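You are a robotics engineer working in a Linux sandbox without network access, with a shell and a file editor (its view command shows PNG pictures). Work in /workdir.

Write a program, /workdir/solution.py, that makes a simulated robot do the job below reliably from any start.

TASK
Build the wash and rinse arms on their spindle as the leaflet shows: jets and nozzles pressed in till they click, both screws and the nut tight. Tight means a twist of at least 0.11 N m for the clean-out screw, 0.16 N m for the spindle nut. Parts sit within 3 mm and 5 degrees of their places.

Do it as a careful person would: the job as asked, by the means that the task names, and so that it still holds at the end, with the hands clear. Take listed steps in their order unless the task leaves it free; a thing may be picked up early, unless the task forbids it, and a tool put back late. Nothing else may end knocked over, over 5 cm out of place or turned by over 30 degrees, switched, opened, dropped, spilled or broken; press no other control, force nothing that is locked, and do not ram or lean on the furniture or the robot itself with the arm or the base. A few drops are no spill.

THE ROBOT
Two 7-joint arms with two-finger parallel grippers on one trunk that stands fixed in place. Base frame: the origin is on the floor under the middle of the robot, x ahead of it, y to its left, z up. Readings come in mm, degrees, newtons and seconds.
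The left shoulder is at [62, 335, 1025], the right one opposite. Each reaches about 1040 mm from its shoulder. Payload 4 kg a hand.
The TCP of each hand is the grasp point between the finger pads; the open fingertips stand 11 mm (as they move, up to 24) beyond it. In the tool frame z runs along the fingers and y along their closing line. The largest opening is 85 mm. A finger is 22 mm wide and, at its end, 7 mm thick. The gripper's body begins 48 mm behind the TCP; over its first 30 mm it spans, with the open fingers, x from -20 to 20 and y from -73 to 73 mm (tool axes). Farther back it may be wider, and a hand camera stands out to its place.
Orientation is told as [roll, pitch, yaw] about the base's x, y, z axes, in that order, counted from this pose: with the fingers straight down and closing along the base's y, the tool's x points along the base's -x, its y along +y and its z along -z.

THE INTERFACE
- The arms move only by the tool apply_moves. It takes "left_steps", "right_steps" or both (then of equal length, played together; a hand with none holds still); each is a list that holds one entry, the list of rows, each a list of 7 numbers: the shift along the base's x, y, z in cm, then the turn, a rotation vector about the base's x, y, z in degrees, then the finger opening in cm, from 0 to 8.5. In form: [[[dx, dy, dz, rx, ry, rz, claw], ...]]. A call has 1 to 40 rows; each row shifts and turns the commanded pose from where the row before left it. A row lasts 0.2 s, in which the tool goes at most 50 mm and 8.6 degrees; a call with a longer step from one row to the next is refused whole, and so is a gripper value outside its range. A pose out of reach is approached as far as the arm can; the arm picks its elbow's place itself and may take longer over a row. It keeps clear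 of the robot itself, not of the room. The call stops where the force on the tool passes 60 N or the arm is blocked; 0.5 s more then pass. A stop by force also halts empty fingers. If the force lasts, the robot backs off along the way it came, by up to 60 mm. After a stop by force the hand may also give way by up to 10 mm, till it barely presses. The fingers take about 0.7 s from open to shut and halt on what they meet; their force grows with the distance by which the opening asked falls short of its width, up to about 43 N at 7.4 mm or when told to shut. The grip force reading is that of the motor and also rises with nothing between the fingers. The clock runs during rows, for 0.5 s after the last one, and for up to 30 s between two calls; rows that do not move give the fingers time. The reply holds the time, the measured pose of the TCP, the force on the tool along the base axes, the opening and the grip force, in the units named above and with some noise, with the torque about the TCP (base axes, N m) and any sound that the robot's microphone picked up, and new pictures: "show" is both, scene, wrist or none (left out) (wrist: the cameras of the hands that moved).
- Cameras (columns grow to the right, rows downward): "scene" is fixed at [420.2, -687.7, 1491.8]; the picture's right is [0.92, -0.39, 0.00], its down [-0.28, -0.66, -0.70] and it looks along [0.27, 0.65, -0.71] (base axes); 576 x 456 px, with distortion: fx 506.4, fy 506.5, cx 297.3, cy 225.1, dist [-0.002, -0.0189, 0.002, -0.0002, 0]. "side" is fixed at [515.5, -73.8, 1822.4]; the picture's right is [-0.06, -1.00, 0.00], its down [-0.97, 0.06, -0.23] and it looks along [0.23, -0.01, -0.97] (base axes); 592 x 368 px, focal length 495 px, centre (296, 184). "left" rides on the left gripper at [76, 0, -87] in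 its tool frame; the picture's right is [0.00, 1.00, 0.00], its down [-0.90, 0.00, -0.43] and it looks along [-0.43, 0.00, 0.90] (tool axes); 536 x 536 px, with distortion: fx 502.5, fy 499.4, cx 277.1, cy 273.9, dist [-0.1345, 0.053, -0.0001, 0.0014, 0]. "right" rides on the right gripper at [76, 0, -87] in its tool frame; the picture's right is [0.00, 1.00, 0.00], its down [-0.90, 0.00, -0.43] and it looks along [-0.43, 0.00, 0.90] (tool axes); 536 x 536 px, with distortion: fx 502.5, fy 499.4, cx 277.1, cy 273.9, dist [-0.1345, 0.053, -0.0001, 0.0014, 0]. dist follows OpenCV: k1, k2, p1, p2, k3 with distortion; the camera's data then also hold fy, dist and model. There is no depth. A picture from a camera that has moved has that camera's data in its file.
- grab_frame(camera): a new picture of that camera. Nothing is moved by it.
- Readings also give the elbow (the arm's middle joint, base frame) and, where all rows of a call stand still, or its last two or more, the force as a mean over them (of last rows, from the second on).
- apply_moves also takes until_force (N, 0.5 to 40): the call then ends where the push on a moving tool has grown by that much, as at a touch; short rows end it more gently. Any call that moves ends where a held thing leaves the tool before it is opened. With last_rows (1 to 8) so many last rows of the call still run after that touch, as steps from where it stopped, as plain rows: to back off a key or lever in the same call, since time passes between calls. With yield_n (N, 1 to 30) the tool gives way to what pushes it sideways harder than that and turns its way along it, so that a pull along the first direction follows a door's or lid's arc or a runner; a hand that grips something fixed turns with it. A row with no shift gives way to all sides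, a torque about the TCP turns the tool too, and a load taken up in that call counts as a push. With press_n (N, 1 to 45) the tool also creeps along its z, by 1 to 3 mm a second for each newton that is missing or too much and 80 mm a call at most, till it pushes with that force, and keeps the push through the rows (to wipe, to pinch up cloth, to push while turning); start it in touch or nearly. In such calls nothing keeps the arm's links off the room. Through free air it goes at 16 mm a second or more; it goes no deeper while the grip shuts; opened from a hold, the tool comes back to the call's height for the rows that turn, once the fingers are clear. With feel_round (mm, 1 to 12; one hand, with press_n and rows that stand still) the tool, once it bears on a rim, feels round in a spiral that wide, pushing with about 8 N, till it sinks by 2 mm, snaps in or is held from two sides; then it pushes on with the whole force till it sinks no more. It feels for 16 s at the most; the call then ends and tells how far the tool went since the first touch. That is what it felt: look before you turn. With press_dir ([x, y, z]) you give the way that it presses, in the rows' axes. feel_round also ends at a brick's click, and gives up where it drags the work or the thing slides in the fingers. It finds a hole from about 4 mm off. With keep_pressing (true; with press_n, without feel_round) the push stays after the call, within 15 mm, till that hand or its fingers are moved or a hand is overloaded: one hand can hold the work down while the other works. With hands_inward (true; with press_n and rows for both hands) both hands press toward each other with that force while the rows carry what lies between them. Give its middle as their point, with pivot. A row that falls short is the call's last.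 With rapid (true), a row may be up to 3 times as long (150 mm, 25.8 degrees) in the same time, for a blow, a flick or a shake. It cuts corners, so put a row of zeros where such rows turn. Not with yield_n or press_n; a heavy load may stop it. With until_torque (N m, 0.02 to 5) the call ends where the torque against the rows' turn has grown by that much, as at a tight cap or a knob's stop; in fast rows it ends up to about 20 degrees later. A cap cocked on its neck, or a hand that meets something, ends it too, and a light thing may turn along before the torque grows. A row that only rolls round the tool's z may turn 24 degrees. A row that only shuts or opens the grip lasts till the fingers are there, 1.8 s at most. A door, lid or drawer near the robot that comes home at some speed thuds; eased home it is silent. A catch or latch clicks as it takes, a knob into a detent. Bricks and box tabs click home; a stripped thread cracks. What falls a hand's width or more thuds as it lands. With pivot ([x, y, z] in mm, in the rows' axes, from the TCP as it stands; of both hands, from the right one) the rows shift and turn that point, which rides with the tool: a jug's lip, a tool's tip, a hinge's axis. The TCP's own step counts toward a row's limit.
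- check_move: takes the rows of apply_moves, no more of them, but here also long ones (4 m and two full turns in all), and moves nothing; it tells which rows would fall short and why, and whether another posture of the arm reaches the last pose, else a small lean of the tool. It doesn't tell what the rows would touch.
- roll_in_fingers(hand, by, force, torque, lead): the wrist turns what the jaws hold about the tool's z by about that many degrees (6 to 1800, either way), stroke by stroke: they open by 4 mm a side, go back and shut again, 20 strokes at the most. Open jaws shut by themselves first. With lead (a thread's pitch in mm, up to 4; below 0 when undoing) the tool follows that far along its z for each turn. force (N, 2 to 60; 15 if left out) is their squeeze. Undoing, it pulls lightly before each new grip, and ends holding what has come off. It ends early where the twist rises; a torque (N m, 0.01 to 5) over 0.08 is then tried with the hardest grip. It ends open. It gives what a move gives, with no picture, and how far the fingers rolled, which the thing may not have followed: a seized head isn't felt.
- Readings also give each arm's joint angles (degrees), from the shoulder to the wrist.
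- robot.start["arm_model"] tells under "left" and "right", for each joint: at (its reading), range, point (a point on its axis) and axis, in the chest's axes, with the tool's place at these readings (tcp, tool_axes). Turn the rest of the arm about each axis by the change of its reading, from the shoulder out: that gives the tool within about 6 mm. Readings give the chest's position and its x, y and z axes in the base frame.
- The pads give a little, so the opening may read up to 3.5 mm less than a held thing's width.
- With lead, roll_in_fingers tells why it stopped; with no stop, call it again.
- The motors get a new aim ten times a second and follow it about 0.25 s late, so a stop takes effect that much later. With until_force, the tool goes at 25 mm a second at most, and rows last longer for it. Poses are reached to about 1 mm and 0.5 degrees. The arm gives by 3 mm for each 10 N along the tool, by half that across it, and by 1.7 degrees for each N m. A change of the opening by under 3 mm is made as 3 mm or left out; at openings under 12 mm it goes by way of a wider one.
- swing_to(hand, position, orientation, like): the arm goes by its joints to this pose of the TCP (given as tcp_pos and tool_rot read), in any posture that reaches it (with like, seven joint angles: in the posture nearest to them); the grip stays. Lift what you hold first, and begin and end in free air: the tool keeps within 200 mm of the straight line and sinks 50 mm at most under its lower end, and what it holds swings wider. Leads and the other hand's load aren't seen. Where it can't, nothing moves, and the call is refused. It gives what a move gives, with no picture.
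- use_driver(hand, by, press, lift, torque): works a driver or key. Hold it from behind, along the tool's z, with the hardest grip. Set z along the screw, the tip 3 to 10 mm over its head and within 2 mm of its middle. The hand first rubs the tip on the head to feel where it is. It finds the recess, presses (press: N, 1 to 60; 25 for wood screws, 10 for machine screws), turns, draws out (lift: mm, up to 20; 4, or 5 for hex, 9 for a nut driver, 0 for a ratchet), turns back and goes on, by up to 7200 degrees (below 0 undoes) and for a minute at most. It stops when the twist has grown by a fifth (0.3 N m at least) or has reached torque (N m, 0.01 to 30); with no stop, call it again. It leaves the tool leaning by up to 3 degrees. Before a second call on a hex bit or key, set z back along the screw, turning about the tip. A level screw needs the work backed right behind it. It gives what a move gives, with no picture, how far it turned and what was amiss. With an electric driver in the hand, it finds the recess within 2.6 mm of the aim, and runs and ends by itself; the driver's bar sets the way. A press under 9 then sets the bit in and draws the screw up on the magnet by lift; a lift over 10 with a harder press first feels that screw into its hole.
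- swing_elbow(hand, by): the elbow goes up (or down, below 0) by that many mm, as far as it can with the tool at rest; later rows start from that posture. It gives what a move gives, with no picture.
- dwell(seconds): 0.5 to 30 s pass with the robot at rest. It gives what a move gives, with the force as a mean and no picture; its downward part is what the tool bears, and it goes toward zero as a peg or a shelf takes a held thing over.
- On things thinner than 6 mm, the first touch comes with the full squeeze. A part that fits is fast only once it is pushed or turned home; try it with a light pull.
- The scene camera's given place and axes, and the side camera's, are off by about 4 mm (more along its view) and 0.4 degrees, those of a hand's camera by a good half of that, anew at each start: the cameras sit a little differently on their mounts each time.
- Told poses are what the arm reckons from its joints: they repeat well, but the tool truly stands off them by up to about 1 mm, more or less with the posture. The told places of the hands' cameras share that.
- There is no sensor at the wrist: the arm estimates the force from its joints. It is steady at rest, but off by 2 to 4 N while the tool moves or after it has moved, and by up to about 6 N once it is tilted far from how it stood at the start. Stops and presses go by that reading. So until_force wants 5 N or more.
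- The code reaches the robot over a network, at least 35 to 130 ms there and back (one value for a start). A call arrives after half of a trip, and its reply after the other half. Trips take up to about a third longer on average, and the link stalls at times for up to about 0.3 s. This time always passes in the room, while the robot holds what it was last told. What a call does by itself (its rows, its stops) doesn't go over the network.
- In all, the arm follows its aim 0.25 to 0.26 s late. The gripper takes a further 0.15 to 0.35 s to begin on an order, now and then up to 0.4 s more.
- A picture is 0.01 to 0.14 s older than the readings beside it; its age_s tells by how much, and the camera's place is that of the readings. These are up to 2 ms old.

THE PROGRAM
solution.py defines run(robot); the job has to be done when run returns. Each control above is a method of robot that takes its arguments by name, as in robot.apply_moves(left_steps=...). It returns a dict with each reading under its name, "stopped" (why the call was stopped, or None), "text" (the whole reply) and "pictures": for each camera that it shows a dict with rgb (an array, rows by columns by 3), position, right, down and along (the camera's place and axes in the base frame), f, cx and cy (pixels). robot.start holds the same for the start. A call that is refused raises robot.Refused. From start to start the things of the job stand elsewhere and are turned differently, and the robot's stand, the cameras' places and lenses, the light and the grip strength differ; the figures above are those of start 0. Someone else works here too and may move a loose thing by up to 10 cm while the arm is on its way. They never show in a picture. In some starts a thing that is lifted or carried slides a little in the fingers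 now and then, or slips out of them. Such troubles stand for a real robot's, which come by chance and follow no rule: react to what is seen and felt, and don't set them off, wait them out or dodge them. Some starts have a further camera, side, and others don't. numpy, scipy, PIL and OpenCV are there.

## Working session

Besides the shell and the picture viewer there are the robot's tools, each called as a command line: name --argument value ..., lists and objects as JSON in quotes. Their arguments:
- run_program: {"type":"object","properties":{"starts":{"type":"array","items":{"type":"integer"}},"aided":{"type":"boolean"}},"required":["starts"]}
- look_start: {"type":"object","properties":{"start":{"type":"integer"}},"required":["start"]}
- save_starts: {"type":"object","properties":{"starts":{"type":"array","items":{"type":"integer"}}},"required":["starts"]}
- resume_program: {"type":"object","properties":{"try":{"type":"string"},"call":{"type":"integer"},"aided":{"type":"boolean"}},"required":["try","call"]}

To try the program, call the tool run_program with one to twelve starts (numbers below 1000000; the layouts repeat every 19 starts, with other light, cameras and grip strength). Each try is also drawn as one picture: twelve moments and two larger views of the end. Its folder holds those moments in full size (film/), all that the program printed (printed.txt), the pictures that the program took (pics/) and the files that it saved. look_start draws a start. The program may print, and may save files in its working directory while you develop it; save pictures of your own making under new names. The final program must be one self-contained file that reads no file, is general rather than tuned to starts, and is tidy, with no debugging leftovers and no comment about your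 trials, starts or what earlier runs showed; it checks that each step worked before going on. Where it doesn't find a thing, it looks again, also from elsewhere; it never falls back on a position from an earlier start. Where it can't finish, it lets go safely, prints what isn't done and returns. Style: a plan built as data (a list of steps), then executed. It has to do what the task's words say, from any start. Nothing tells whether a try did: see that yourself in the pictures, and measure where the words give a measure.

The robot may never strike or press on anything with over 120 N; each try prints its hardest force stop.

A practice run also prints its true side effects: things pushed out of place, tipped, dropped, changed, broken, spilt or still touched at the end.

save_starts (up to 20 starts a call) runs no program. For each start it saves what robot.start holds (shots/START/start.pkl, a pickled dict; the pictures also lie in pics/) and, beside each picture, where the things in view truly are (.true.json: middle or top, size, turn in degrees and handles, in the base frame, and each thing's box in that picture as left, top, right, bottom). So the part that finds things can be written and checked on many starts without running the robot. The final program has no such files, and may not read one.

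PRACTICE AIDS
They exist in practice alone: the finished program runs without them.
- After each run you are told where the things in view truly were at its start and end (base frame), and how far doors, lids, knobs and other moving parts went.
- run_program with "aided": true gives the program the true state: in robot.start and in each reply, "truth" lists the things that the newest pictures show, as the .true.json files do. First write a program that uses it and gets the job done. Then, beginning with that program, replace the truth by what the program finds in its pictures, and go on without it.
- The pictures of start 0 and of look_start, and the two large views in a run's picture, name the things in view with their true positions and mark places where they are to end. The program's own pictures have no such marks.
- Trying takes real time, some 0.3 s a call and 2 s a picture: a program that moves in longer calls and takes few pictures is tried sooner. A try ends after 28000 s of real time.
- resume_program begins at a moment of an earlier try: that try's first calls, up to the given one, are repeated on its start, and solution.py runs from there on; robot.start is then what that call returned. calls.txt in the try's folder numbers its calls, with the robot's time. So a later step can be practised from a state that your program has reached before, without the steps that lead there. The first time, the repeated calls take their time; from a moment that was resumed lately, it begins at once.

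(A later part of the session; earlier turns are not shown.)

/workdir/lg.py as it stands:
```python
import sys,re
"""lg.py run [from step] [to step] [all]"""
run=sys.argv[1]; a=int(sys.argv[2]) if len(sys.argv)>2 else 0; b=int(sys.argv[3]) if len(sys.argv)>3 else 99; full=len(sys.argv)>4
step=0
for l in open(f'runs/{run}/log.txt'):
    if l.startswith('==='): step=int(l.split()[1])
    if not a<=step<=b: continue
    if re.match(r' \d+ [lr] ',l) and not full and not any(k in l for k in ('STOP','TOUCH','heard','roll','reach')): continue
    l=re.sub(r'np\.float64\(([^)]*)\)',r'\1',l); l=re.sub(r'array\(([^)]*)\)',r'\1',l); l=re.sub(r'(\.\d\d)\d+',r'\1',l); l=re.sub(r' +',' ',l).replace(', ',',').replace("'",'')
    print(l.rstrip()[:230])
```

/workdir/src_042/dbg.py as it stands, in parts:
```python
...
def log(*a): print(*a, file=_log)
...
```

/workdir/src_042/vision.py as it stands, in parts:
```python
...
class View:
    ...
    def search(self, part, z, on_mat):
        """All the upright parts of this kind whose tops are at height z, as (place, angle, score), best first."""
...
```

run_program --starts '[300,306,312,313,314,315,316,317,318,319]' --aided true

```text
start 300: the program ran to its end; ended at 1522 s after 829 calls; force stops 0; side effects: none; picture: runs/045_start300/film.png
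truly, at the start (base frame, mm): spindle stand middle [765.0, -54.0, 820.0], turned -99.0 degrees; thrust washer middle [621.0, 369.0, 752.0], turned -88.0 degrees; bearing bush middle [623.0, 311.0, 765.0], turned -88.0 degrees; wash arm middle [779.0, 262.0, 764.0], turned -88.0 degrees; arm spacer middle [625.0, 257.0, 759.0], turned -88.0 degrees; rinse arm middle [705.0, 260.0, 760.0], turned -88.0 degrees; top washer middle [627.0, 203.0, 752.0], turned -88.0 degrees; clean-out screw middle [790.0, -420.0, 765.0], turned -90.0 degrees; clean-out screw middle [725.0, -420.0, 765.0], turned -90.0 degrees; wash jet middle [790.0, -265.0, 759.0], turned -90.0 degrees; wash jet middle [790.0, -315.0, 759.0], turned -90.0 degrees; wash jet middle [790.0, -365.0, 759.0], turned -90.0 degrees; wash jet middle [725.0, -265.0, 759.0], turned -90.0 degrees; wash jet middle [725.0, -315.0, 759.0], turned -90.0 degrees; wash jet middle [725.0, -365.0, 759.0], turned -90.0 degrees; rinse nozzle middle [660.0, -265.0, 758.0], turned -90.0 degrees
truly, at the end (base frame, mm): spindle stand middle [765.0, -54.0, 820.0], turned -99.0 degrees; thrust washer middle [764.0, -54.0, 790.0], turned -89.0 degrees; bearing bush middle [764.0, -54.0, 812.0], turned -59.0 degrees; wash arm middle [765.0, -54.0, 811.0], turned 82.0 degrees; arm spacer middle [764.0, -54.0, 840.0], turned -117.0 degrees; rinse arm middle [765.0, -54.0, 863.0], turned -99.0 degrees; top washer middle [765.0, -54.0, 879.0], turned -61.0 degrees; clean-out screw middle [747.0, -179.0, 827.0], turned -10.0 degrees; clean-out screw middle [782.0, 71.0, 827.0], turned 170.0 degrees; wash jet middle [751.0, -153.0, 824.0], turned -5.0 degrees; wash jet middle [759.0, -98.0, 824.0], turned -11.0 degrees; wash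 jet middle [755.0, -125.0, 824.0], turned 4.0 degrees; wash jet middle [775.0, 17.0, 824.0], turned 171.0 degrees; wash jet middle [771.0, -11.0, 824.0], turned 174.0 degrees; wash jet middle [779.0, 45.0, 824.0], turned 171.0 degrees; rinse nozzle middle [774.0, 3.0, 874.0], turned 72.0 degrees
The arms are built.

start 306: the program ran to its end; ended at 1327 s after 760 calls; force stops 0; side effects: none; picture: runs/045_start306/film.png
truly, at the start (base frame, mm): spindle stand middle [712.0, -83.0, 820.0], turned -56.0 degrees; thrust washer middle [653.0, 344.0, 752.0], turned -92.0 degrees; bearing bush middle [651.0, 286.0, 765.0], turned -92.0 degrees; wash arm middle [803.0, 226.0, 764.0], turned -92.0 degrees; arm spacer middle [649.0, 232.0, 759.0], turned -92.0 degrees; rinse arm middle [729.0, 229.0, 760.0], turned -92.0 degrees; top washer middle [647.0, 178.0, 752.0], turned -92.0 degrees; clean-out screw middle [790.0, -420.0, 765.0], turned -90.0 degrees; clean-out screw middle [725.0, -420.0, 765.0], turned -90.0 degrees; wash jet middle [790.0, -265.0, 759.0], turned -90.0 degrees; wash jet middle [790.0, -315.0, 759.0], turned -90.0 degrees; wash jet middle [790.0, -365.0, 759.0], turned -90.0 degrees; wash jet middle [725.0, -265.0, 759.0], turned -90.0 degrees; wash jet middle [725.0, -315.0, 759.0], turned -90.0 degrees; wash jet middle [725.0, -365.0, 759.0], turned -90.0 degrees; rinse nozzle middle [660.0, -265.0, 758.0], turned -90.0 degrees
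truly, at the end (base frame, mm): spindle stand middle [713.0, -83.0, 820.0], turned -56.0 degrees; thrust washer middle [713.0, -83.0, 790.0], turned -109.0 degrees; bearing bush middle [713.0, -82.0, 812.0], turned -94.0 degrees; wash arm middle [713.0, -82.0, 811.0], turned -56.0 degrees; arm spacer middle [712.0, -82.0, 840.0], turned -122.0 degrees; rinse arm middle [713.0, -83.0, 863.0], turned -56.0 degrees; top washer middle [713.0, -83.0, 879.0], turned -25.0 degrees; clean-out screw middle [783.0, -187.0, 827.0], turned 31.0 degrees; clean-out screw middle [643.0, 23.0, 827.0], turned -149.0 degrees; wash jet middle [673.0, -22.0, 824.0], turned -149.0 degrees; wash jet middle [689.0, -46.0, 824.0], turned -150.0 degrees; wash jet middle [658.0, 1.0, 824.0], turned -149.0 degrees; wash jet middle [768.0, -165.0, 824.0], turned 33.0 degrees; wash jet middle [737.0, -119.0, 824.0], turned 33.0 degrees; wash jet middle [753.0, -142.0, 824.0], turned 33.0 degrees; rinse nozzle middle [775.0, -175.0, 874.0], turned -69.0 degrees
The arms are built.

start 312: the program ran to its end; ended at 1418 s after 814 calls; force stops 0; side effects: none; picture: runs/045_start312/film.png
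truly, at the start (base frame, mm): spindle stand middle [735.0, -54.0, 820.0], turned -77.0 degrees; thrust washer middle [643.0, 348.0, 752.0], turned -94.0 degrees; bearing bush middle [639.0, 290.0, 765.0], turned -94.0 degrees; wash arm middle [788.0, 225.0, 764.0], turned -94.0 degrees; arm spacer middle [635.0, 236.0, 759.0], turned -94.0 degrees; rinse arm middle [714.0, 230.0, 760.0], turned -94.0 degrees; top washer middle [631.0, 183.0, 752.0], turned -94.0 degrees; clean-out screw middle [790.0, -420.0, 765.0], turned -90.0 degrees; clean-out screw middle [725.0, -420.0, 765.0], turned -90.0 degrees; wash jet middle [790.0, -265.0, 759.0], turned -90.0 degrees; wash jet middle [790.0, -315.0, 759.0], turned -90.0 degrees; wash jet middle [790.0, -365.0, 759.0], turned -90.0 degrees; wash jet middle [725.0, -265.0, 759.0], turned -90.0 degrees; wash jet middle [725.0, -315.0, 759.0], turned -90.0 degrees; wash jet middle [725.0, -365.0, 759.0], turned -90.0 degrees; rinse nozzle middle [660.0, -265.0, 758.0], turned -90.0 degrees
truly, at the end (base frame, mm): spindle stand middle [735.0, -54.0, 820.0], turned -77.0 degrees; thrust washer middle [735.0, -54.0, 790.0], turned -92.0 degrees; wash arm middle [736.0, -55.0, 811.0], turned 103.0 degrees; arm spacer middle [735.0, -54.0, 840.0], turned -118.0 degrees; rinse arm middle [735.0, -54.0, 863.0], turned -77.0 degrees; top washer middle [735.0, -54.0, 879.0], turned -50.0 degrees; clean-out screw middle [707.0, 68.0, 827.0], turned -168.0 degrees; clean-out screw middle [765.0, -177.0, 827.0], turned 11.0 degrees; wash jet middle [759.0, -152.0, 824.0], turned 14.0 degrees; wash jet middle [746.0, -98.0, 824.0], turned 10.0 degrees; wash jet middle [753.0, -125.0, 824.0], turned 10.0 degrees; wash jet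 middle [713.0, 43.0, 824.0], turned -170.0 degrees; wash jet middle [726.0, -12.0, 824.0], turned -167.0 degrees; wash jet middle [719.0, 15.0, 824.0], turned -168.0 degrees; rinse nozzle middle [760.0, -163.0, 874.0], turned -92.0 degrees; rinse nozzle middle [710.0, 55.0, 874.0], turned 90.0 degrees
The arms are built.

start 313: the program ran to its end; ended at 1566 s after 866 calls; force stops 0; side effects: none; picture: runs/045_start313/film.png
truly, at the start (base frame, mm): spindle stand middle [769.0, -76.0, 820.0], turned -104.0 degrees; thrust washer middle [597.0, 336.0, 752.0], turned -73.0 degrees; bearing bush middle [614.0, 281.0, 765.0], turned -73.0 degrees; wash arm middle [778.0, 274.0, 764.0], turned -73.0 degrees; arm spacer middle [630.0, 229.0, 759.0], turned -73.0 degrees; rinse arm middle [707.0, 253.0, 760.0], turned -73.0 degrees; top washer middle [646.0, 177.0, 752.0], turned -73.0 degrees; clean-out screw middle [790.0, -420.0, 765.0], turned -90.0 degrees; clean-out screw middle [725.0, -420.0, 765.0], turned -90.0 degrees; wash jet middle [790.0, -265.0, 759.0], turned -90.0 degrees; wash jet middle [790.0, -315.0, 759.0], turned -90.0 degrees; wash jet middle [790.0, -365.0, 759.0], turned -90.0 degrees; wash jet middle [725.0, -265.0, 759.0], turned -90.0 degrees; wash jet middle [725.0, -315.0, 759.0], turned -90.0 degrees; wash jet middle [725.0, -365.0, 759.0], turned -90.0 degrees; rinse nozzle middle [660.0, -265.0, 758.0], turned -90.0 degrees
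truly, at the end (base frame, mm): spindle stand middle [769.0, -76.0, 820.0], turned -104.0 degrees; thrust washer middle [769.0, -76.0, 790.0], turned -107.0 degrees; bearing bush middle [769.0, -76.0, 812.0], turned -101.0 degrees; wash arm middle [769.0, -76.0, 811.0], turned 77.0 degrees; arm spacer middle [769.0, -76.0, 840.0], turned -105.0 degrees; rinse arm middle [769.0, -76.0, 863.0], turned -103.0 degrees; top washer middle [769.0, -76.0, 879.0], turned -49.0 degrees; clean-out screw middle [798.0, 46.0, 827.0], turned 166.0 degrees; clean-out screw middle [741.0, -199.0, 827.0], turned -15.0 degrees; wash jet middle [747.0, -174.0, 824.0], turned -10.0 degrees; wash jet middle [753.0, -146.0, 824.0], turned -10.0 degrees; wash jet middle [792.0, 21.0, 824.0], turned 165.0 degrees; rinse nozzle middle [744.0, -185.0, 874.0], turned -117.0 degrees; rinse nozzle middle [795.0, 33.0, 874.0], turned 51.0 degrees; rinse nozzle middle [782.0, -20.0, 874.0], turned 66.0 degrees; rinse nozzle middle [756.0, -133.0, 874.0], turned -114.0 degrees
The arms are built.

start 314: the program ran to its end; ended at 1408 s after 798 calls; force stops 0; side effects: none; picture: runs/045_start314/film.png
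truly, at the start (base frame, mm): spindle stand middle [717.0, -100.0, 820.0], turned -79.0 degrees; thrust washer middle [713.0, 376.0, 752.0], turned -113.0 degrees; bearing bush middle [690.0, 322.0, 765.0], turned -113.0 degrees; wash arm middle [810.0, 212.0, 764.0], turned -113.0 degrees; arm spacer middle [669.0, 273.0, 759.0], turned -113.0 degrees; rinse arm middle [742.0, 241.0, 760.0], turned -113.0 degrees; top washer middle [647.0, 223.0, 752.0], turned -113.0 degrees; clean-out screw middle [790.0, -420.0, 765.0], turned -90.0 degrees; clean-out screw middle [725.0, -420.0, 765.0], turned -90.0 degrees; wash jet middle [790.0, -265.0, 759.0], turned -90.0 degrees; wash jet middle [790.0, -315.0, 759.0], turned -90.0 degrees; wash jet middle [790.0, -365.0, 759.0], turned -90.0 degrees; wash jet middle [725.0, -265.0, 759.0], turned -90.0 degrees; wash jet middle [725.0, -315.0, 759.0], turned -90.0 degrees; wash jet middle [725.0, -365.0, 759.0], turned -90.0 degrees; rinse nozzle middle [660.0, -265.0, 758.0], turned -90.0 degrees
truly, at the end (base frame, mm): spindle stand middle [717.0, -100.0, 820.0], turned -79.0 degrees; thrust washer middle [717.0, -100.0, 790.0], turned -118.0 degrees; bearing bush middle [718.0, -101.0, 812.0], turned -83.0 degrees; wash arm middle [718.0, -101.0, 811.0], turned -78.0 degrees; arm spacer middle [717.0, -101.0, 840.0], turned -141.0 degrees; rinse arm middle [718.0, -100.0, 863.0], turned 102.0 degrees; top washer middle [718.0, -101.0, 879.0], turned -67.0 degrees; clean-out screw middle [692.0, 23.0, 827.0], turned -170.0 degrees; clean-out screw middle [744.0, -224.0, 827.0], turned 8.0 degrees; wash jet middle [733.0, -171.0, 824.0], turned 7.0 degrees; wash jet middle [727.0, -144.0, 824.0], turned 8.0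 degrees; wash jet middle [739.0, -199.0, 824.0], turned 12.0 degrees; wash jet middle [698.0, -3.0, 824.0], turned -170.0 degrees; wash jet middle [709.0, -58.0, 824.0], turned -169.0 degrees; wash jet middle [704.0, -30.0, 824.0], turned -170.0 degrees; rinse nozzle middle [740.0, -210.0, 874.0], turned -95.0 degrees
The arms are built.

start 315: the program ran to its end; ended at 1464 s after 817 calls; force stops 0; side effects: none; picture: runs/045_start315/film.png
truly, at the start (base frame, mm): spindle stand middle [742.0, -119.0, 820.0], turned -85.0 degrees; thrust washer middle [599.0, 332.0, 752.0], turned -73.0 degrees; bearing bush middle [616.0, 276.0, 765.0], turned -73.0 degrees; wash arm middle [779.0, 269.0, 764.0], turned -73.0 degrees; arm spacer middle [631.0, 225.0, 759.0], turned -73.0 degrees; rinse arm middle [708.0, 248.0, 760.0], turned -73.0 degrees; top washer middle [647.0, 173.0, 752.0], turned -73.0 degrees; clean-out screw middle [790.0, -420.0, 765.0], turned -90.0 degrees; clean-out screw middle [725.0, -420.0, 765.0], turned -90.0 degrees; wash jet middle [790.0, -265.0, 759.0], turned -90.0 degrees; wash jet middle [790.0, -315.0, 759.0], turned -90.0 degrees; wash jet middle [790.0, -365.0, 759.0], turned -90.0 degrees; wash jet middle [725.0, -265.0, 759.0], turned -90.0 degrees; wash jet middle [725.0, -315.0, 759.0], turned -90.0 degrees; wash jet middle [725.0, -365.0, 759.0], turned -90.0 degrees; rinse nozzle middle [660.0, -265.0, 758.0], turned -90.0 degrees
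truly, at the end (base frame, mm): spindle stand middle [742.0, -119.0, 820.0], turned -85.0 degrees; thrust washer middle [742.0, -118.0, 790.0], turned -25.0 degrees; bearing bush middle [742.0, -119.0, 812.0], turned 5.0 degrees; wash arm middle [742.0, -119.0, 812.0], turned 95.0 degrees; arm spacer middle [742.0, -118.0, 840.0], turned -34.0 degrees; rinse arm middle [743.0, -118.0, 863.0], turned -85.0 degrees; top washer middle [742.0, -118.0, 879.0], turned -34.0 degrees; clean-out screw middle [731.0, 6.0, 829.0], turned -176.0 degrees; clean-out screw middle [753.0, -245.0, 825.0], turned 2.0 degrees; wash jet middle [751.0, -219.0, 822.0], turned 3.0 degrees; wash jet middle [746.0, -163.0, 823.0], turned 1.0 degrees; wash jet middle [749.0, -191.0, 823.0], turned 2.0 degrees; wash jet middle [736.0, -47.0, 825.0], turned -176.0 degrees; wash jet middle [739.0, -75.0, 825.0], turned -176.0 degrees; wash jet middle [734.0, -19.0, 826.0], turned -176.0 degrees; rinse nozzle middle [752.0, -230.0, 874.0], turned -103.0 degrees
The arms are built.

start 316: the program ran to its end; ended at 1490 s after 831 calls; force stops 0; side effects: none; picture: runs/045_start316/film.png
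truly, at the start (base frame, mm): spindle stand middle [715.0, -54.0, 820.0], turned -117.0 degrees; thrust washer middle [658.0, 340.0, 752.0], turned -86.0 degrees; bearing bush middle [662.0, 282.0, 765.0], turned -86.0 degrees; wash arm middle [820.0, 240.0, 764.0], turned -86.0 degrees; arm spacer middle [666.0, 228.0, 759.0], turned -86.0 degrees; rinse arm middle [746.0, 234.0, 760.0], turned -86.0 degrees; top washer middle [671.0, 174.0, 752.0], turned -86.0 degrees; clean-out screw middle [790.0, -420.0, 765.0], turned -90.0 degrees; clean-out screw middle [725.0, -420.0, 765.0], turned -90.0 degrees; wash jet middle [790.0, -265.0, 759.0], turned -90.0 degrees; wash jet middle [790.0, -315.0, 759.0], turned -90.0 degrees; wash jet middle [790.0, -365.0, 759.0], turned -90.0 degrees; wash jet middle [725.0, -265.0, 759.0], turned -90.0 degrees; wash jet middle [725.0, -315.0, 759.0], turned -90.0 degrees; wash jet middle [725.0, -365.0, 759.0], turned -90.0 degrees; rinse nozzle middle [660.0, -265.0, 758.0], turned -90.0 degrees
truly, at the end (base frame, mm): spindle stand middle [715.0, -54.0, 820.0], turned -117.0 degrees; thrust washer middle [715.0, -54.0, 790.0], turned -75.0 degrees; bearing bush middle [715.0, -54.0, 812.0], turned -66.0 degrees; wash arm middle [716.0, -54.0, 811.0], turned 64.0 degrees; arm spacer middle [715.0, -54.0, 840.0], turned -125.0 degrees; rinse arm middle [715.0, -55.0, 863.0], turned 62.0 degrees; top washer middle [715.0, -54.0, 879.0], turned 101.0 degrees; clean-out screw middle [659.0, -167.0, 827.0], turned -29.0 degrees; clean-out screw middle [772.0, 58.0, 827.0], turned 151.0 degrees; wash jet middle [671.0, -144.0, 824.0], turned -29.0 degrees; wash jet middle [696.0, -94.0, 824.0], turned -29.0 degrees;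 wash jet middle [683.0, -119.0, 824.0], turned -29.0 degrees; wash jet middle [760.0, 35.0, 824.0], turned 153.0 degrees; wash jet middle [735.0, -15.0, 824.0], turned 148.0 degrees; wash jet middle [748.0, 10.0, 824.0], turned 152.0 degrees; rinse nozzle middle [688.0, -106.0, 875.0], turned -125.0 degrees
The arms are built.

start 317: the program ran to its end; ended at 1467 s after 849 calls; force stops 0; side effects: none; picture: runs/045_start317/film.png
truly, at the start (base frame, mm): spindle stand middle [748.0, -90.0, 820.0], turned -81.0 degrees; thrust washer middle [618.0, 363.0, 752.0], turned -88.0 degrees; bearing bush middle [620.0, 305.0, 765.0], turned -88.0 degrees; wash arm middle [775.0, 257.0, 764.0], turned -88.0 degrees; arm spacer middle [621.0, 251.0, 759.0], turned -88.0 degrees; rinse arm middle [701.0, 254.0, 760.0], turned -88.0 degrees; top washer middle [623.0, 197.0, 752.0], turned -88.0 degrees; clean-out screw middle [790.0, -420.0, 765.0], turned -90.0 degrees; clean-out screw middle [725.0, -420.0, 765.0], turned -90.0 degrees; wash jet middle [790.0, -265.0, 759.0], turned -90.0 degrees; wash jet middle [790.0, -315.0, 759.0], turned -90.0 degrees; wash jet middle [790.0, -365.0, 759.0], turned -90.0 degrees; wash jet middle [725.0, -265.0, 759.0], turned -90.0 degrees; wash jet middle [725.0, -315.0, 759.0], turned -90.0 degrees; wash jet middle [725.0, -365.0, 759.0], turned -90.0 degrees; rinse nozzle middle [660.0, -265.0, 758.0], turned -90.0 degrees
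truly, at the end (base frame, mm): spindle stand middle [748.0, -90.0, 820.0], turned -81.0 degrees; thrust washer middle [748.0, -90.0, 790.0], turned -122.0 degrees; bearing bush middle [748.0, -90.0, 812.0], turned -119.0 degrees; wash arm middle [748.0, -90.0, 811.0], turned 99.0 degrees; arm spacer middle [748.0, -90.0, 840.0], turned -120.0 degrees; rinse arm middle [749.0, -90.0, 863.0], turned 100.0 degrees; top washer middle [748.0, -90.0, 879.0], turned 155.0 degrees; clean-out screw middle [730.0, 34.0, 827.0], turned -172.0 degrees; clean-out screw middle [767.0, -215.0, 827.0], turned -2.0 degrees; wash jet middle [763.0, -189.0, 824.0], turned 14.0 degrees; wash jet middle [755.0, -134.0, 824.0], turned 12.0 degrees; wash jet middle [759.0, -161.0, 824.0], turned 12.0 degrees; wash jet middle [734.0, 9.0, 824.0], turned -174.0 degrees; wash jet middle [742.0, -47.0, 824.0], turned -171.0 degrees; wash jet middle [738.0, -19.0, 824.0], turned -171.0 degrees; rinse nozzle middle [730.0, 20.0, 874.0], turned 81.0 degrees
The arms are built.

start 318: the program ran to its end; ended at 1453 s after 811 calls; force stops 0; side effects: none; picture: runs/045_start318/film.png
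truly, at the start (base frame, mm): spindle stand middle [734.0, -98.0, 820.0], turned -74.0 degrees; thrust washer middle [695.0, 391.0, 752.0], turned -105.0 degrees; bearing bush middle [680.0, 335.0, 765.0], turned -105.0 degrees; wash arm middle [814.0, 242.0, 764.0], turned -105.0 degrees; arm spacer middle [666.0, 283.0, 759.0], turned -105.0 degrees; rinse arm middle [743.0, 261.0, 760.0], turned -105.0 degrees; top washer middle [651.0, 230.0, 752.0], turned -105.0 degrees; clean-out screw middle [786.0, -427.0, 765.0], turned -93.0 degrees; clean-out screw middle [722.0, -424.0, 765.0], turned -93.0 degrees; wash jet middle [795.0, -273.0, 759.0], turned -93.0 degrees; wash jet middle [792.0, -323.0, 759.0], turned -93.0 degrees; wash jet middle [789.0, -372.0, 759.0], turned -93.0 degrees; wash jet middle [730.0, -269.0, 759.0], turned -93.0 degrees; wash jet middle [727.0, -319.0, 759.0], turned -93.0 degrees; wash jet middle [725.0, -369.0, 759.0], turned -93.0 degrees; rinse nozzle middle [665.0, -266.0, 758.0], turned -93.0 degrees
truly, at the end (base frame, mm): spindle stand middle [734.0, -98.0, 820.0], turned -74.0 degrees; thrust washer middle [734.0, -98.0, 790.0], turned -111.0 degrees; bearing bush middle [735.0, -98.0, 812.0], turned -103.0 degrees; wash arm middle [735.0, -98.0, 811.0], turned -73.0 degrees; arm spacer middle [734.0, -98.0, 840.0], turned -159.0 degrees; rinse arm middle [735.0, -98.0, 863.0], turned 107.0 degrees; top washer middle [735.0, -98.0, 879.0], turned -54.0 degrees; clean-out screw middle [699.0, 23.0, 827.0], turned -168.0 degrees; clean-out screw middle [772.0, -219.0, 827.0], turned 11.0 degrees; wash jet middle [756.0, -167.0, 824.0], turned 11.0 degrees; wash jet middle [748.0, -140.0, 824.0], turned 11.0 degrees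; wash jet middle [764.0, -194.0, 824.0], turned -2.0 degrees; wash jet middle [714.0, -29.0, 824.0], turned 178.0 degrees; wash jet middle [723.0, -56.0, 824.0], turned 178.0 degrees; wash jet middle [706.0, -2.0, 824.0], turned -168.0 degrees; rinse nozzle middle [767.0, -205.0, 874.0], turned -94.0 degrees
The arms are built.

start 319: the program ran to its end; ended at 1474 s after 859 calls; force stops 0; side effects: none; picture: runs/045_start319/film.png
truly, at the start (base frame, mm): spindle stand middle [765.0, -54.0, 820.0], turned -99.0 degrees; thrust washer middle [621.0, 369.0, 752.0], turned -88.0 degrees; bearing bush middle [623.0, 311.0, 765.0], turned -88.0 degrees; wash arm middle [779.0, 262.0, 764.0], turned -88.0 degrees; arm spacer middle [625.0, 257.0, 759.0], turned -88.0 degrees; rinse arm middle [705.0, 260.0, 760.0], turned -88.0 degrees; top washer middle [627.0, 203.0, 752.0], turned -88.0 degrees; clean-out screw middle [790.0, -420.0, 765.0], turned -90.0 degrees; clean-out screw middle [725.0, -420.0, 765.0], turned -90.0 degrees; wash jet middle [790.0, -265.0, 759.0], turned -90.0 degrees; wash jet middle [790.0, -315.0, 759.0], turned -90.0 degrees; wash jet middle [790.0, -365.0, 759.0], turned -90.0 degrees; wash jet middle [725.0, -265.0, 759.0], turned -90.0 degrees; wash jet middle [725.0, -315.0, 759.0], turned -90.0 degrees; wash jet middle [725.0, -365.0, 759.0], turned -90.0 degrees; rinse nozzle middle [660.0, -265.0, 758.0], turned -90.0 degrees
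truly, at the end (base frame, mm): spindle stand middle [765.0, -54.0, 820.0], turned -99.0 degrees; thrust washer middle [764.0, -54.0, 790.0], turned -94.0 degrees; bearing bush middle [764.0, -54.0, 812.0], turned -75.0 degrees; wash arm middle [765.0, -54.0, 811.0], turned 81.0 degrees; arm spacer middle [764.0, -54.0, 840.0], turned -117.0 degrees; rinse arm middle [765.0, -54.0, 863.0], turned -99.0 degrees; top washer middle [765.0, -54.0, 879.0], turned -61.0 degrees; clean-out screw middle [784.0, 70.0, 827.0], turned 169.0 degrees; clean-out screw middle [746.0, -179.0, 827.0], turned -11.0 degrees; wash jet middle [750.0, -153.0, 824.0], turned -12.0 degrees; wash jet middle [758.0, -98.0, 824.0], turned -11.0 degrees; wash jet middle [754.0, -126.0, 824.0], turned -12.0 degrees; wash jet middle [780.0, 44.0, 824.0], turned 170.0 degrees; wash jet middle [771.0, -11.0, 824.0], turned -179.0 degrees; wash jet middle [776.0, 17.0, 824.0], turned 170.0 degrees; rinse nozzle middle [775.0, 3.0, 875.0], turned 71.0 degrees
The arms are built.
```

```bash
cd /workdir && ls runs | tail -12 | tr '\n' ' '; echo; grep -H TROUBLE runs/045*/log.txt | cut -c1-200; echo; grep -H "^ease" runs/045*/log.txt | cut -c1-150; echo; grep -h "^felt" -B2 runs/045*/log.txt | grep -c felt; python lg.py 045_start315 2 9
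```

```text
043_start300 044_start300 045_start300 045_start306 045_start312 045_start313 045_start314 045_start315 045_start316 045_start317 045_start318 045_start319 
runs/045_start300/log.txt:TROUBLE the bearing bush has slipped out of the fingers
runs/045_start300/log.txt:TROUBLE the bearing bush has slipped out of the fingers
runs/045_start313/log.txt:TROUBLE the wash jet has slipped out of the fingers
runs/045_start314/log.txt:TROUBLE the bearing bush has slipped out of the fingers

runs/045_start300/log.txt:ease [0. 0. 0.] True -10.6 [-0.4  0.6 -3.3]
runs/045_start306/log.txt:ease [0. 0. 0.] True -10.1 [-0.8  1.3 -2.3]
runs/045_start312/log.txt:ease [0. 0. 0.] True -10.4 [ 0.1  0.3 -2.9]
runs/045_start313/log.txt:ease [0. 0. 0.] True -10.0 [-1.1  0.3 -2.7]
runs/045_start314/log.txt:ease [0. 0. 0.] True -9.0 [ 0.2 -0.3 -2.8]
runs/045_start315/log.txt:ease [0. 0. 0.] True -10.4 [-2.2  0.3 -3. ]
runs/045_start316/log.txt:ease [0. 0. 0.] True -8.5 [ 0.5  1.4 -5.5]
runs/045_start317/log.txt:ease [0. 0. 0.] True -7.6 [-0.5 -1.5 -3.6]
runs/045_start318/log.txt:ease [0. 0. 0.] True -8.9 [-0.4  3.1 -3. ]
runs/045_start319/log.txt:ease [0. 0. 0.] True -8.4 [-0.7 -0.1 -3.2]

49
=== 2 slide the thrust washer down the spindle call 17 t=27.6
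find thrust washer [([597.4,332.0],0,0.5)]
near [598.58 331.92 757. ] 0.0 0.54 1.0
 TRUE thrust washer [599.0,332.0,752.0] -73.0 0 [748.0,757.0]
slid [-0. -0. -0.4] 0.0
held thrust washer shift [ 0.4 -0.24 0. ] 0.58 [598.3 332.1 802.3]
 TRUE thrust washer [598.0,332.0,798.0] -73.0 0 [793.0,802.0]
slid [ 0. -0. -0.9] 0.02
held thrust washer shift [0.07 0.33 0. ] 0.62 [ 742.5 -118.8 920.8]
 TRUE thrust washer [743.0,-119.0,916.0] -107.0 0 [911.0,920.0]
spindle [ 740.9 -118. 786. ] -85.2 0.56 [ 741.85 -118.46 900. ] 0.58
lowered 0.2
=== 3 see the thrust washer on its seat call 39 t=61.8
 TRUE thrust washer [742.0,-119.0,790.0] -107.0 0 [786.0,795.0]
 TRUE spindle stand [742.0,-119.0,820.0] -85.0 0 [740.0,900.0]
plate [ 740.8 -117.6 786. ] -85.4 0.58
seen thrust washer 0.49
=== 4 slide the bearing bush down the spindle call 42 t=64.0
find bearing bush [([614.3,276.3],0,0.7)]
near [615.33 276.28 782. ] 0.0 0.67 0.7
 TRUE bearing bush [616.0,276.0,765.0] -73.0 0 [748.0,782.0]
slid [0.3 0.3 2.8] 0.02
held bearing bush shift [ 0.88 -0.14 0. ] 0.62 [615.7 275.7 826.7]
 TRUE bearing bush [615.0,276.0,810.0] -73.0 0 [793.0,827.0]
slid [ 0.6 -0.3 4.7] 0.01
held bearing bush shift [-0.71 0.18 0. ] 0.62 [ 741.5 -117.6 945.6]
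 TRUE bearing bush [742.0,-118.0,929.0] -107.0 1 [912.0,946.0]
spindle [ 740.8 -117.9 786. ] -85.1 0.59 [ 741.75 -118.4 900. ] 0.55
lowered -0.3
=== 5 see the bearing bush on its seat call 64 t=94.7
 TRUE bearing bush [742.0,-119.0,812.0] -107.0 0 [795.0,829.0]
 TRUE spindle stand [742.0,-119.0,820.0] -85.0 0 [740.0,900.0]
plate [ 740.8 -117.9 786. ] -85.4 0.59
seen bearing bush 0.53
=== 6 slide the wash arm down the spindle call 67 t=97.3
find wash arm [([775.3,268.8],-74,0.42)]
near [778.55 269.79 781. ] -73.5 0.47 1.0
 TRUE wash arm [779.0,269.0,764.0] -73.0 0 [748.0,781.0]
slid [-0.1 0.2 -1.3] 0.0
held wash arm shift [0.42 0.61 0. ] 0.56 [778.8 270.3 826. ]
 TRUE wash arm [779.0,270.0,810.0] -73.0 0 [792.0,827.0]
slid [-0.2 0.2 -1.5] -0.05
held wash arm shift [-0. -0.6 0. ] 0.63 [ 742.2 -119.7 945.1]
 TRUE wash arm [742.0,-120.0,929.0] -58.0 0 [911.0,946.0]
spindle [ 740.8 -118. 786. ] -84.7 0.31 [ 741.69 -118.34 900. ] 0.59
ease [0. 0. 0.] True -10.4 [-2.2 0.3 -3. ]
lowered -0.2
=== 7 see the wash arm on its seat call 92 t=138.6
 TRUE wash arm [743.0,-118.0,811.0] -58.0 0 [795.0,828.0]
 TRUE spindle stand [742.0,-119.0,820.0] -85.0 0 [740.0,900.0]
plate [ 740.7 -117.7 786. ] -85.4 0.53
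arm wash arm -238.7 0.36 expected -162.3
 TRUE wash arm [743.0,-118.0,811.0] -58.0 0 [795.0,828.0]
 TRUE spindle stand [742.0,-119.0,820.0] -85.0 0 [740.0,900.0]
seen wash arm 0.43
=== 8 turn a clean-out screw tight into the wash arm call 95 t=140.8
plate [ 741.8 -118.7 786. ] -85.0 0.53
arm wash arm -159.6 0.39 expected -162.3
 TRUE wash arm [741.0,-119.0,811.0] 20.0 0 [795.0,828.0]
 TRUE spindle stand [742.0,-119.0,820.0] -85.0 0 [740.0,900.0]
find clean-out screw [([725.6,-420.7],0,0.46),([789.9,-420.1],0,0.44)]
near [ 725.67 -419.88 781. ] 0.0 0.32 1.0
 TRUE clean-out screw [725.0,-420.0,765.0] -90.0 0 [748.0,781.0]
slid [1.2 0. 2.4] 0.02
held clean-out screw shift [0.24 0.22 0. ] 0.38 [ 726.2 -419.6 826.3]
 TRUE clean-out screw [725.0,-420.0,810.0] -90.0 0 [794.0,827.0]
slid [2.2 0.7 3.4] 0.06
held clean-out screw shift [-0.84 0.3 0. ] 0.39 [ 572. -178.3 885.9]
 TRUE clean-out screw [572.0,-179.0,870.0] -72.0 0 [853.0,887.0]
hole [ 740.7 -117.9 828. ] -159.5 0.51 [ 622.85 -162.23 823. ] [ 0.3 -0.3 0. ] 0.39
 TRUE wash arm [741.0,-119.0,811.0] 20.0 0 [795.0,828.0]
miss [ 0.15 0.21 36.39]
entered -1.2 [-0.4 -0.8 16.6] [-1.6 0.7 7.5]
 TRUE clean-out screw [623.0,-164.0,824.0] -72.0 5 [806.0,841.0]
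 TRUE wash arm [742.0,-119.0,813.0] 21.0 5 [785.0,841.0]
 TRUE clean-out screw [625.0,-163.0,833.0] -72.0 0 [816.0,849.0]
 TRUE wash arm [743.0,-118.0,811.0] 21.0 0 [795.0,828.0]
 127 r roll {by: 1440,force: 15,torque: 0.25,lead: 2.0} [624.7,-162.5,852.3] [0.2,-0.9,7.7] F[0.4,0.9,2.1] Tz0.12 w38.5 t255.4/332 fingers rolled: 910.0|strokes: 6
 128 r roll {by: 1440,force: 15,torque: 0.25,lead: 2.0} [623.3,-160.0,851.8] [-0.4,-0.4,68.7] F[0.6,-1.0,2.7] Tz0.08 w38.5 t282.5/374 fingers rolled: 143.0|strokes: 3 STOP the twist at the wrist rose to the torque asked fo
SCREW 1053.0 the twist at the wrist rose to the torque asked for
 TRUE clean-out screw [624.0,-160.0,827.0] -73.0 0 [810.0,843.0]
=== 9 see where the wash arm points call 130 t=286.1
plate [ 742.1 -118.8 786. ] -85.1 0.53
arm wash arm -160.5 0.38 expected -159.5
 TRUE wash arm [743.0,-117.0,811.0] 20.0 0 [795.0,828.0]
 TRUE spindle stand [742.0,-119.0,820.0] -85.0 0 [740.0,900.0]
```

View /workdir/runs/045_start315/film.png

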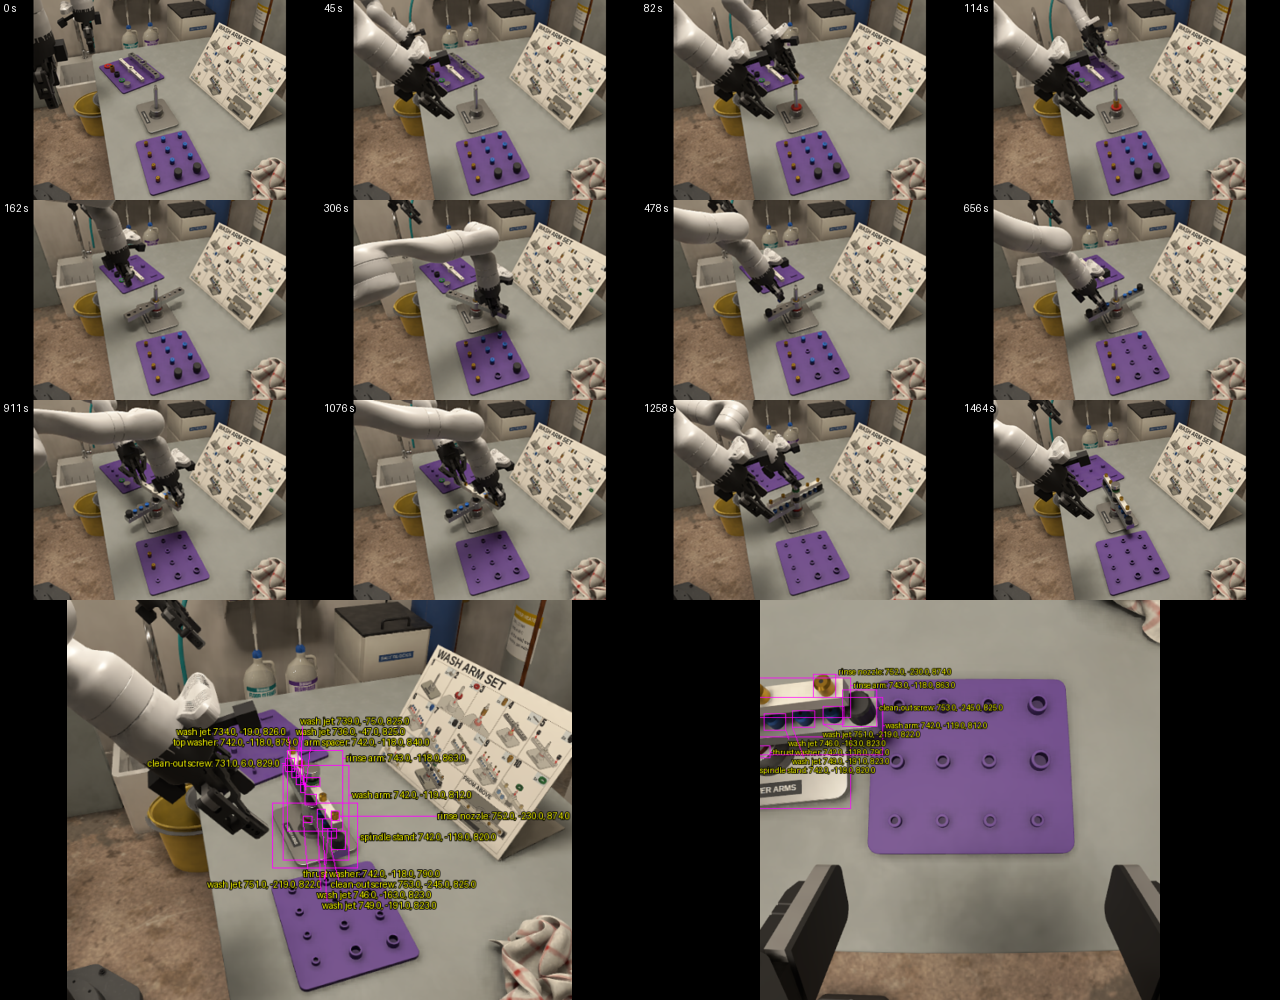

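```bash
cd /workdir && python lg.py 045_start315 10 34 | grep -E "^===|TRUE wash arm|pressed|entered|felt|CLICK|SCREW" | cut -c1-120 | head -120
```

```text
=== 10 turn a clean-out screw tight into the wash arm call 133 t=289.2
 TRUE wash arm [742.0,-119.0,811.0] 133.0 0 [795.0,828.0]
 TRUE wash arm [742.0,-119.0,811.0] -160.0 0 [795.0,828.0]
 TRUE wash arm [742.0,-119.0,811.0] -160.0 0 [795.0,828.0]
entered 1.2 [-0.5 0.5 19. ] [-1.5 -1.3 9. ]
 TRUE wash arm [742.0,-119.0,813.0] -160.0 4 [787.0,838.0]
 TRUE wash arm [742.0,-119.0,811.0] -160.0 0 [795.0,828.0]
SCREW 1054.0 the twist at the wrist rose to the torque asked for
=== 11 see where the wash arm points call 178 t=457.4
 TRUE wash arm [742.0,-118.0,811.0] -160.0 0 [795.0,828.0]
=== 12 press a wash jet into the wash arm till it clicks call 181 t=460.4
 TRUE wash arm [742.0,-118.0,811.0] -160.0 0 [795.0,828.0]
entered 2.0 [-0. 0.5 11.1] [-2. -0.5 9.2]
 TRUE wash arm [742.0,-118.0,812.0] -160.0 1 [792.0,832.0]
pressed True [ 0.2 0.2 18.1] [ 0. 0.3 -2.1]
 TRUE wash arm [742.0,-118.0,812.0] -161.0 1 [792.0,832.0]
 TRUE wash arm [743.0,-118.0,811.0] -161.0 0 [795.0,828.0]
CLICKED True
=== 13 press a wash jet into the wash arm till it clicks call 211 t=493.8
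 TRUE wash arm [743.0,-118.0,811.0] -161.0 0 [795.0,828.0]
entered 1.1 [-0.9 -0.4 8.4] [-2.7 -0.5 10. ]
 TRUE wash arm [742.0,-119.0,812.0] -161.0 4 [787.0,838.0]
pressed True [-0.4 0.2 18.1] [-0.8 0.7 -4.1]
 TRUE wash arm [742.0,-119.0,812.0] -161.0 3 [789.0,835.0]
 TRUE wash arm [743.0,-118.0,811.0] -161.0 0 [795.0,828.0]
CLICKED True
=== 14 press a wash jet into the wash arm till it clicks call 240 t=524.1
 TRUE wash arm [743.0,-118.0,811.0] -161.0 0 [795.0,828.0]
entered 1.2 [-1.3 -0. 6.7] [-1. -0.5 10.1]
 TRUE wash arm [742.0,-119.0,813.0] -161.0 4 [787.0,838.0]
pressed True [-3.4 -1.4 27.4] [-1.2 -0. -7.4]
 TRUE wash arm [742.0,-119.0,813.0] -161.0 4 [787.0,838.0]
 TRUE wash arm [743.0,-118.0,811.0] -161.0 0 [795.0,828.0]
CLICKED True
=== 15 press a wash jet into the wash arm till it clicks call 268 t=555.1
 TRUE wash arm [743.0,-119.0,811.0] -48.0 0 [795.0,828.0]
 TRUE wash arm [742.0,-120.0,811.0] 20.0 0 [795.0,828.0]
 TRUE wash arm [742.0,-120.0,811.0] 20.0 0 [795.0,828.0]
entered 2.2 [-0. -0. 11.3] [-1.9 -0.7 10.3]
 TRUE wash arm [742.0,-119.0,812.0] 20.0 1 [792.0,832.0]
pressed True [ 2.7 0.7 19.4] [ 0.2 0. -2.1]
 TRUE wash arm [742.0,-119.0,812.0] 21.0 2 [790.0,834.0]
 TRUE wash arm [742.0,-119.0,811.0] 21.0 0 [795.0,828.0]
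CLICKED True
=== 16 press a wash jet into the wash arm till it clicks call 309 t=624.9
 TRUE wash arm [742.0,-119.0,811.0] 21.0 0 [795.0,828.0]
entered 0.1 [-1.2 -0.5 7.4] [-3.2 -1.7 7.4]
 TRUE wash arm [742.0,-119.0,813.0] 21.0 5 [785.0,841.0]
pressed True [-1.5 -1.1 21.3] [-1. -0.4 -5.8]
 TRUE wash arm [742.0,-118.0,813.0] 22.0 4 [787.0,838.0]
 TRUE wash arm [743.0,-118.0,811.0] 21.0 0 [795.0,828.0]
CLICKED True
=== 17 press a wash jet into the wash arm till it clicks call 339 t=657.7
 TRUE wash arm [743.0,-118.0,811.0] 21.0 0 [795.0,828.0]
entered -0.5 [-0.9 0.1 5. ] [-2.4 -1.6 7.5]
 TRUE wash arm [742.0,-119.0,813.0] 21.0 5 [784.0,842.0]
pressed False [-1. -1.5 29.7] [ 0.1 -0.8 -9.3]
 TRUE wash arm [742.0,-119.0,813.0] 21.0 5 [784.0,842.0]
pressed True [-9.8 -3.2 45.4] [ -0.5 -0. -11. ]
 TRUE wash arm [742.0,-119.0,813.0] 22.0 5 [784.0,842.0]
CLICKED True
=== 18 slide the arm spacer down the spindle call 387 t=712.2
=== 19 see the arm spacer on its seat call 410 t=742.4
=== 20 slide the rinse arm down the spindle call 413 t=745.0
=== 21 see the rinse arm on its seat call 434 t=777.0
=== 22 press a rinse nozzle into the rinse arm till it clicks call 437 t=779.6
 TRUE wash arm [742.0,-118.0,812.0] 22.0 3 [789.0,835.0]
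entered 0.7 [ 0.4 0.6 17.8] [1.5 0.4 8.1]
felt -2.6 [ 0.3 0.4 14.5] [ 3.1 1.3 12.3]
pressed False [ 0. 2.6 27.3] [-0.1 0.5 0.7]
pressed True [-0.8 0.6 23.8] [-1.5 -0.2 -1.2]
CLICKED True
=== 23 press a rinse nozzle into the rinse arm till it clicks call 500 t=870.9
entered 1.2 [ 0.5 -0. 17.5] [1.2 0.1 6.9]
felt -4.8 [-0.2 -0.4 11.5] [ 2.2 -0.4 11.2]
pressed True [-0.6 1.2 21.8] [ 0.2 0.5 -5.6]
CLICKED True
=== 24 let go of the rinse arm call 531 t=919.3
=== 25 press a rinse nozzle into the rinse arm till it clicks call 535 t=927.6
 TRUE wash arm [742.0,-118.0,812.0] 22.0 2 [791.0,833.0]
 TRUE wash arm [742.0,-118.0,812.0] 22.0 2 [792.0,833.0]
entered 1.7 [-0.2 0.3 18.8] [0.8 0.6 7.2]
felt -2.9 [ 0.2 0.3 14.2] [ 0.8 -1.9 10.7]
pressed True [ 0.4 1.8 19.9] [-0.3 0.4 -0.6]
CLICKED True
=== 26 press a rinse nozzle into the rinse arm till it clicks call 591 t=1028.1
entered 1.9 [ 0.7 -0.1 18.2] [ 1. -0.2 9.5]
felt -4.1 [ 0.3 -0.8 12.2] [ 2.3 -1.1 9.8]
pressed True [ 0.6 0.4 24.6] [-0.4 0.1 -5.3]
CLICKED True
=== 27 let go of the rinse arm call 624 t=1078.2
=== 28 swing the rinse arm clear of the mat call 628 t=1087.1
=== 29 slide the top washer down the spindle call 635 t=1104.7
=== 30 see the top washer on its seat call 655 t=1131.6
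=== 31 set the spindle nut on call 658 t=1134.2
nut entered 9.4
=== 32 turn the spindle nut tight call 676 t=1158.0
=== 33 line up the arms call 792 t=1402.9
 TRUE wash arm [742.0,-118.0,812.0] 22.0 1 [793.0,831.0]
 TRUE wash arm [742.0,-119.0,812.0] 95.0 1 [793.0,831.0]
=== 34 take the hands clear call 816 t=1460.8
```

```bash
cd /workdir && python - <<'E'
import glob,re
for f in sorted(glob.glob('runs/0*/log.txt')):
    if not re.search(r'runs/(02[0-9]|030|042|045)',f): continue
    step=None;T={};P={}
    for l in open(f):
        if l.startswith('==='): step=int(l.split()[1])
        m=re.match(r'\s+TRUE (wash|rinse) arm \[.*?\] (\S+) (\S+) \[(\S+), (\S+)\]',l)
        if m and step is not None: T.setdefault((m[1],step),[]).append(float(m[5])-float(m[4])-(33 if m[1]=='wash' else 24))
        if l.startswith('pressed') and step is not None:
            P.setdefault(step,[]).append(round(float(re.findall(r'[-\d.]+',l.split(']')[0])[-1])))
    if ('wash',33) in T:
        g=lambda a,s,i=0: T.get((a,s),[None])[i]
        print(f[5:17],'wash extra height @15,22,33,end',g('wash',15),g('wash',22),g('wash',33),g('wash',33,-1),' rinse',g('rinse',25),g('rinse',33),g('rinse',33,-1),' press14',P.get(14),'17',P.get(17))
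E
```

```text
024_start100 wash extra height @15,22,33,end 13.0 0.0 0.0 0.0  rinse None 9.0 4.0  press14 None 17 [23]
024_start101 wash extra height @15,22,33,end 21.0 0.0 0.0 0.0  rinse None 11.0 4.0  press14 None 17 [20]
024_start102 wash extra height @15,22,33,end 14.0 0.0 0.0 0.0  rinse None 9.0 4.0  press14 None 17 [24]
024_start103 wash extra height @15,22,33,end 18.0 0.0 0.0 0.0  rinse None 11.0 4.0  press14 None 17 [25]
024_start104 wash extra height @15,22,33,end 22.0 0.0 0.0 0.0  rinse None 9.0 5.0  press14 None 17 [31]
030_start300 wash extra height @15,22,33,end 0.0 0.0 0.0 0.0  rinse 11.0 0.0 0.0  press14 [10] 17 [20]
030_start301 wash extra height @15,22,33,end 0.0 0.0 0.0 0.0  rinse 9.0 0.0 0.0  press14 [25] 17 [18]
030_start302 wash extra height @15,22,33,end 0.0 0.0 0.0 0.0  rinse 9.0 0.0 0.0  press14 [16] 17 [13]
030_start303 wash extra height @15,22,33,end 0.0 0.0 0.0 0.0  rinse 9.0 0.0 0.0  press14 [22] 17 [18]
030_start304 wash extra height @15,22,33,end 0.0 0.0 0.0 0.0  rinse 9.0 0.0 0.0  press14 [21] 17 [23]
042_start305 wash extra height @15,22,33,end 0.0 0.0 0.0 0.0  rinse 11.0 0.0 0.0  press14 [25] 17 [10]
042_start307 wash extra height @15,22,33,end 0.0 0.0 0.0 0.0  rinse 9.0 0.0 0.0  press14 [28] 17 [27]
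042_start308 wash extra height @15,22,33,end 0.0 0.0 0.0 0.0  rinse 9.0 0.0 0.0  press14 [26, 21] 17 [22]
042_start309 wash extra height @15,22,33,end 0.0 0.0 0.0 0.0  rinse 9.0 0.0 0.0  press14 [28] 17 [20]
042_start310 wash extra height @15,22,33,end 0.0 0.0 0.0 0.0  rinse 9.0 0.0 0.0  press14 [29] 17 [19]
042_start311 wash extra height @15,22,33,end 0.0 0.0 0.0 0.0  rinse 11.0 0.0 0.0  press14 [15] 17 [12]
045_start300 wash extra height @15,22,33,end 0.0 0.0 0.0 0.0  rinse 11.0 0.0 0.0  press14 [15] 17 [21]
045_start306 wash extra height @15,22,33,end 0.0 0.0 0.0 0.0  rinse 11.0 0.0 0.0  press14 [16] 17 [11]
045_start312 wash extra height @15,22,33,end 0.0 0.0 0.0 0.0  rinse 9.0 0.0 0.0  press14 [6, 18] 17 [4, 15]
045_start313 wash extra height @15,22,33,end 0.0 0.0 0.0 0.0  rinse 9.0 0.0 0.0  press14 [2, 22] 17 [19]
045_start314 wash extra height @15,22,33,end 0.0 0.0 0.0 0.0  rinse 11.0 0.0 0.0  press14 [28] 17 [20]
045_start315 wash extra height @15,22,33,end 0.0 13.0 5.0 5.0  rinse 9.0 0.0 0.0  press14 [27] 17 [30, 45]
045_start316 wash extra height @15,22,33,end 0.0 0.0 0.0 0.0  rinse 11.0 0.0 0.0  press14 [18] 17 [11]
045_start317 wash extra height @15,22,33,end 0.0 0.0 0.0 0.0  rinse 11.0 0.0 0.0  press14 [4, 21] 17 [4, 22]
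045_start318 wash extra height @15,22,33,end 0.0 0.0 0.0 0.0  rinse 11.0 0.0 0.0  press14 [20] 17 [22]
045_start319 wash extra height @15,22,33,end 0.0 0.0 0.0 0.0  rinse 11.0 0.0 0.0  press14 [12] 17 [15]
```

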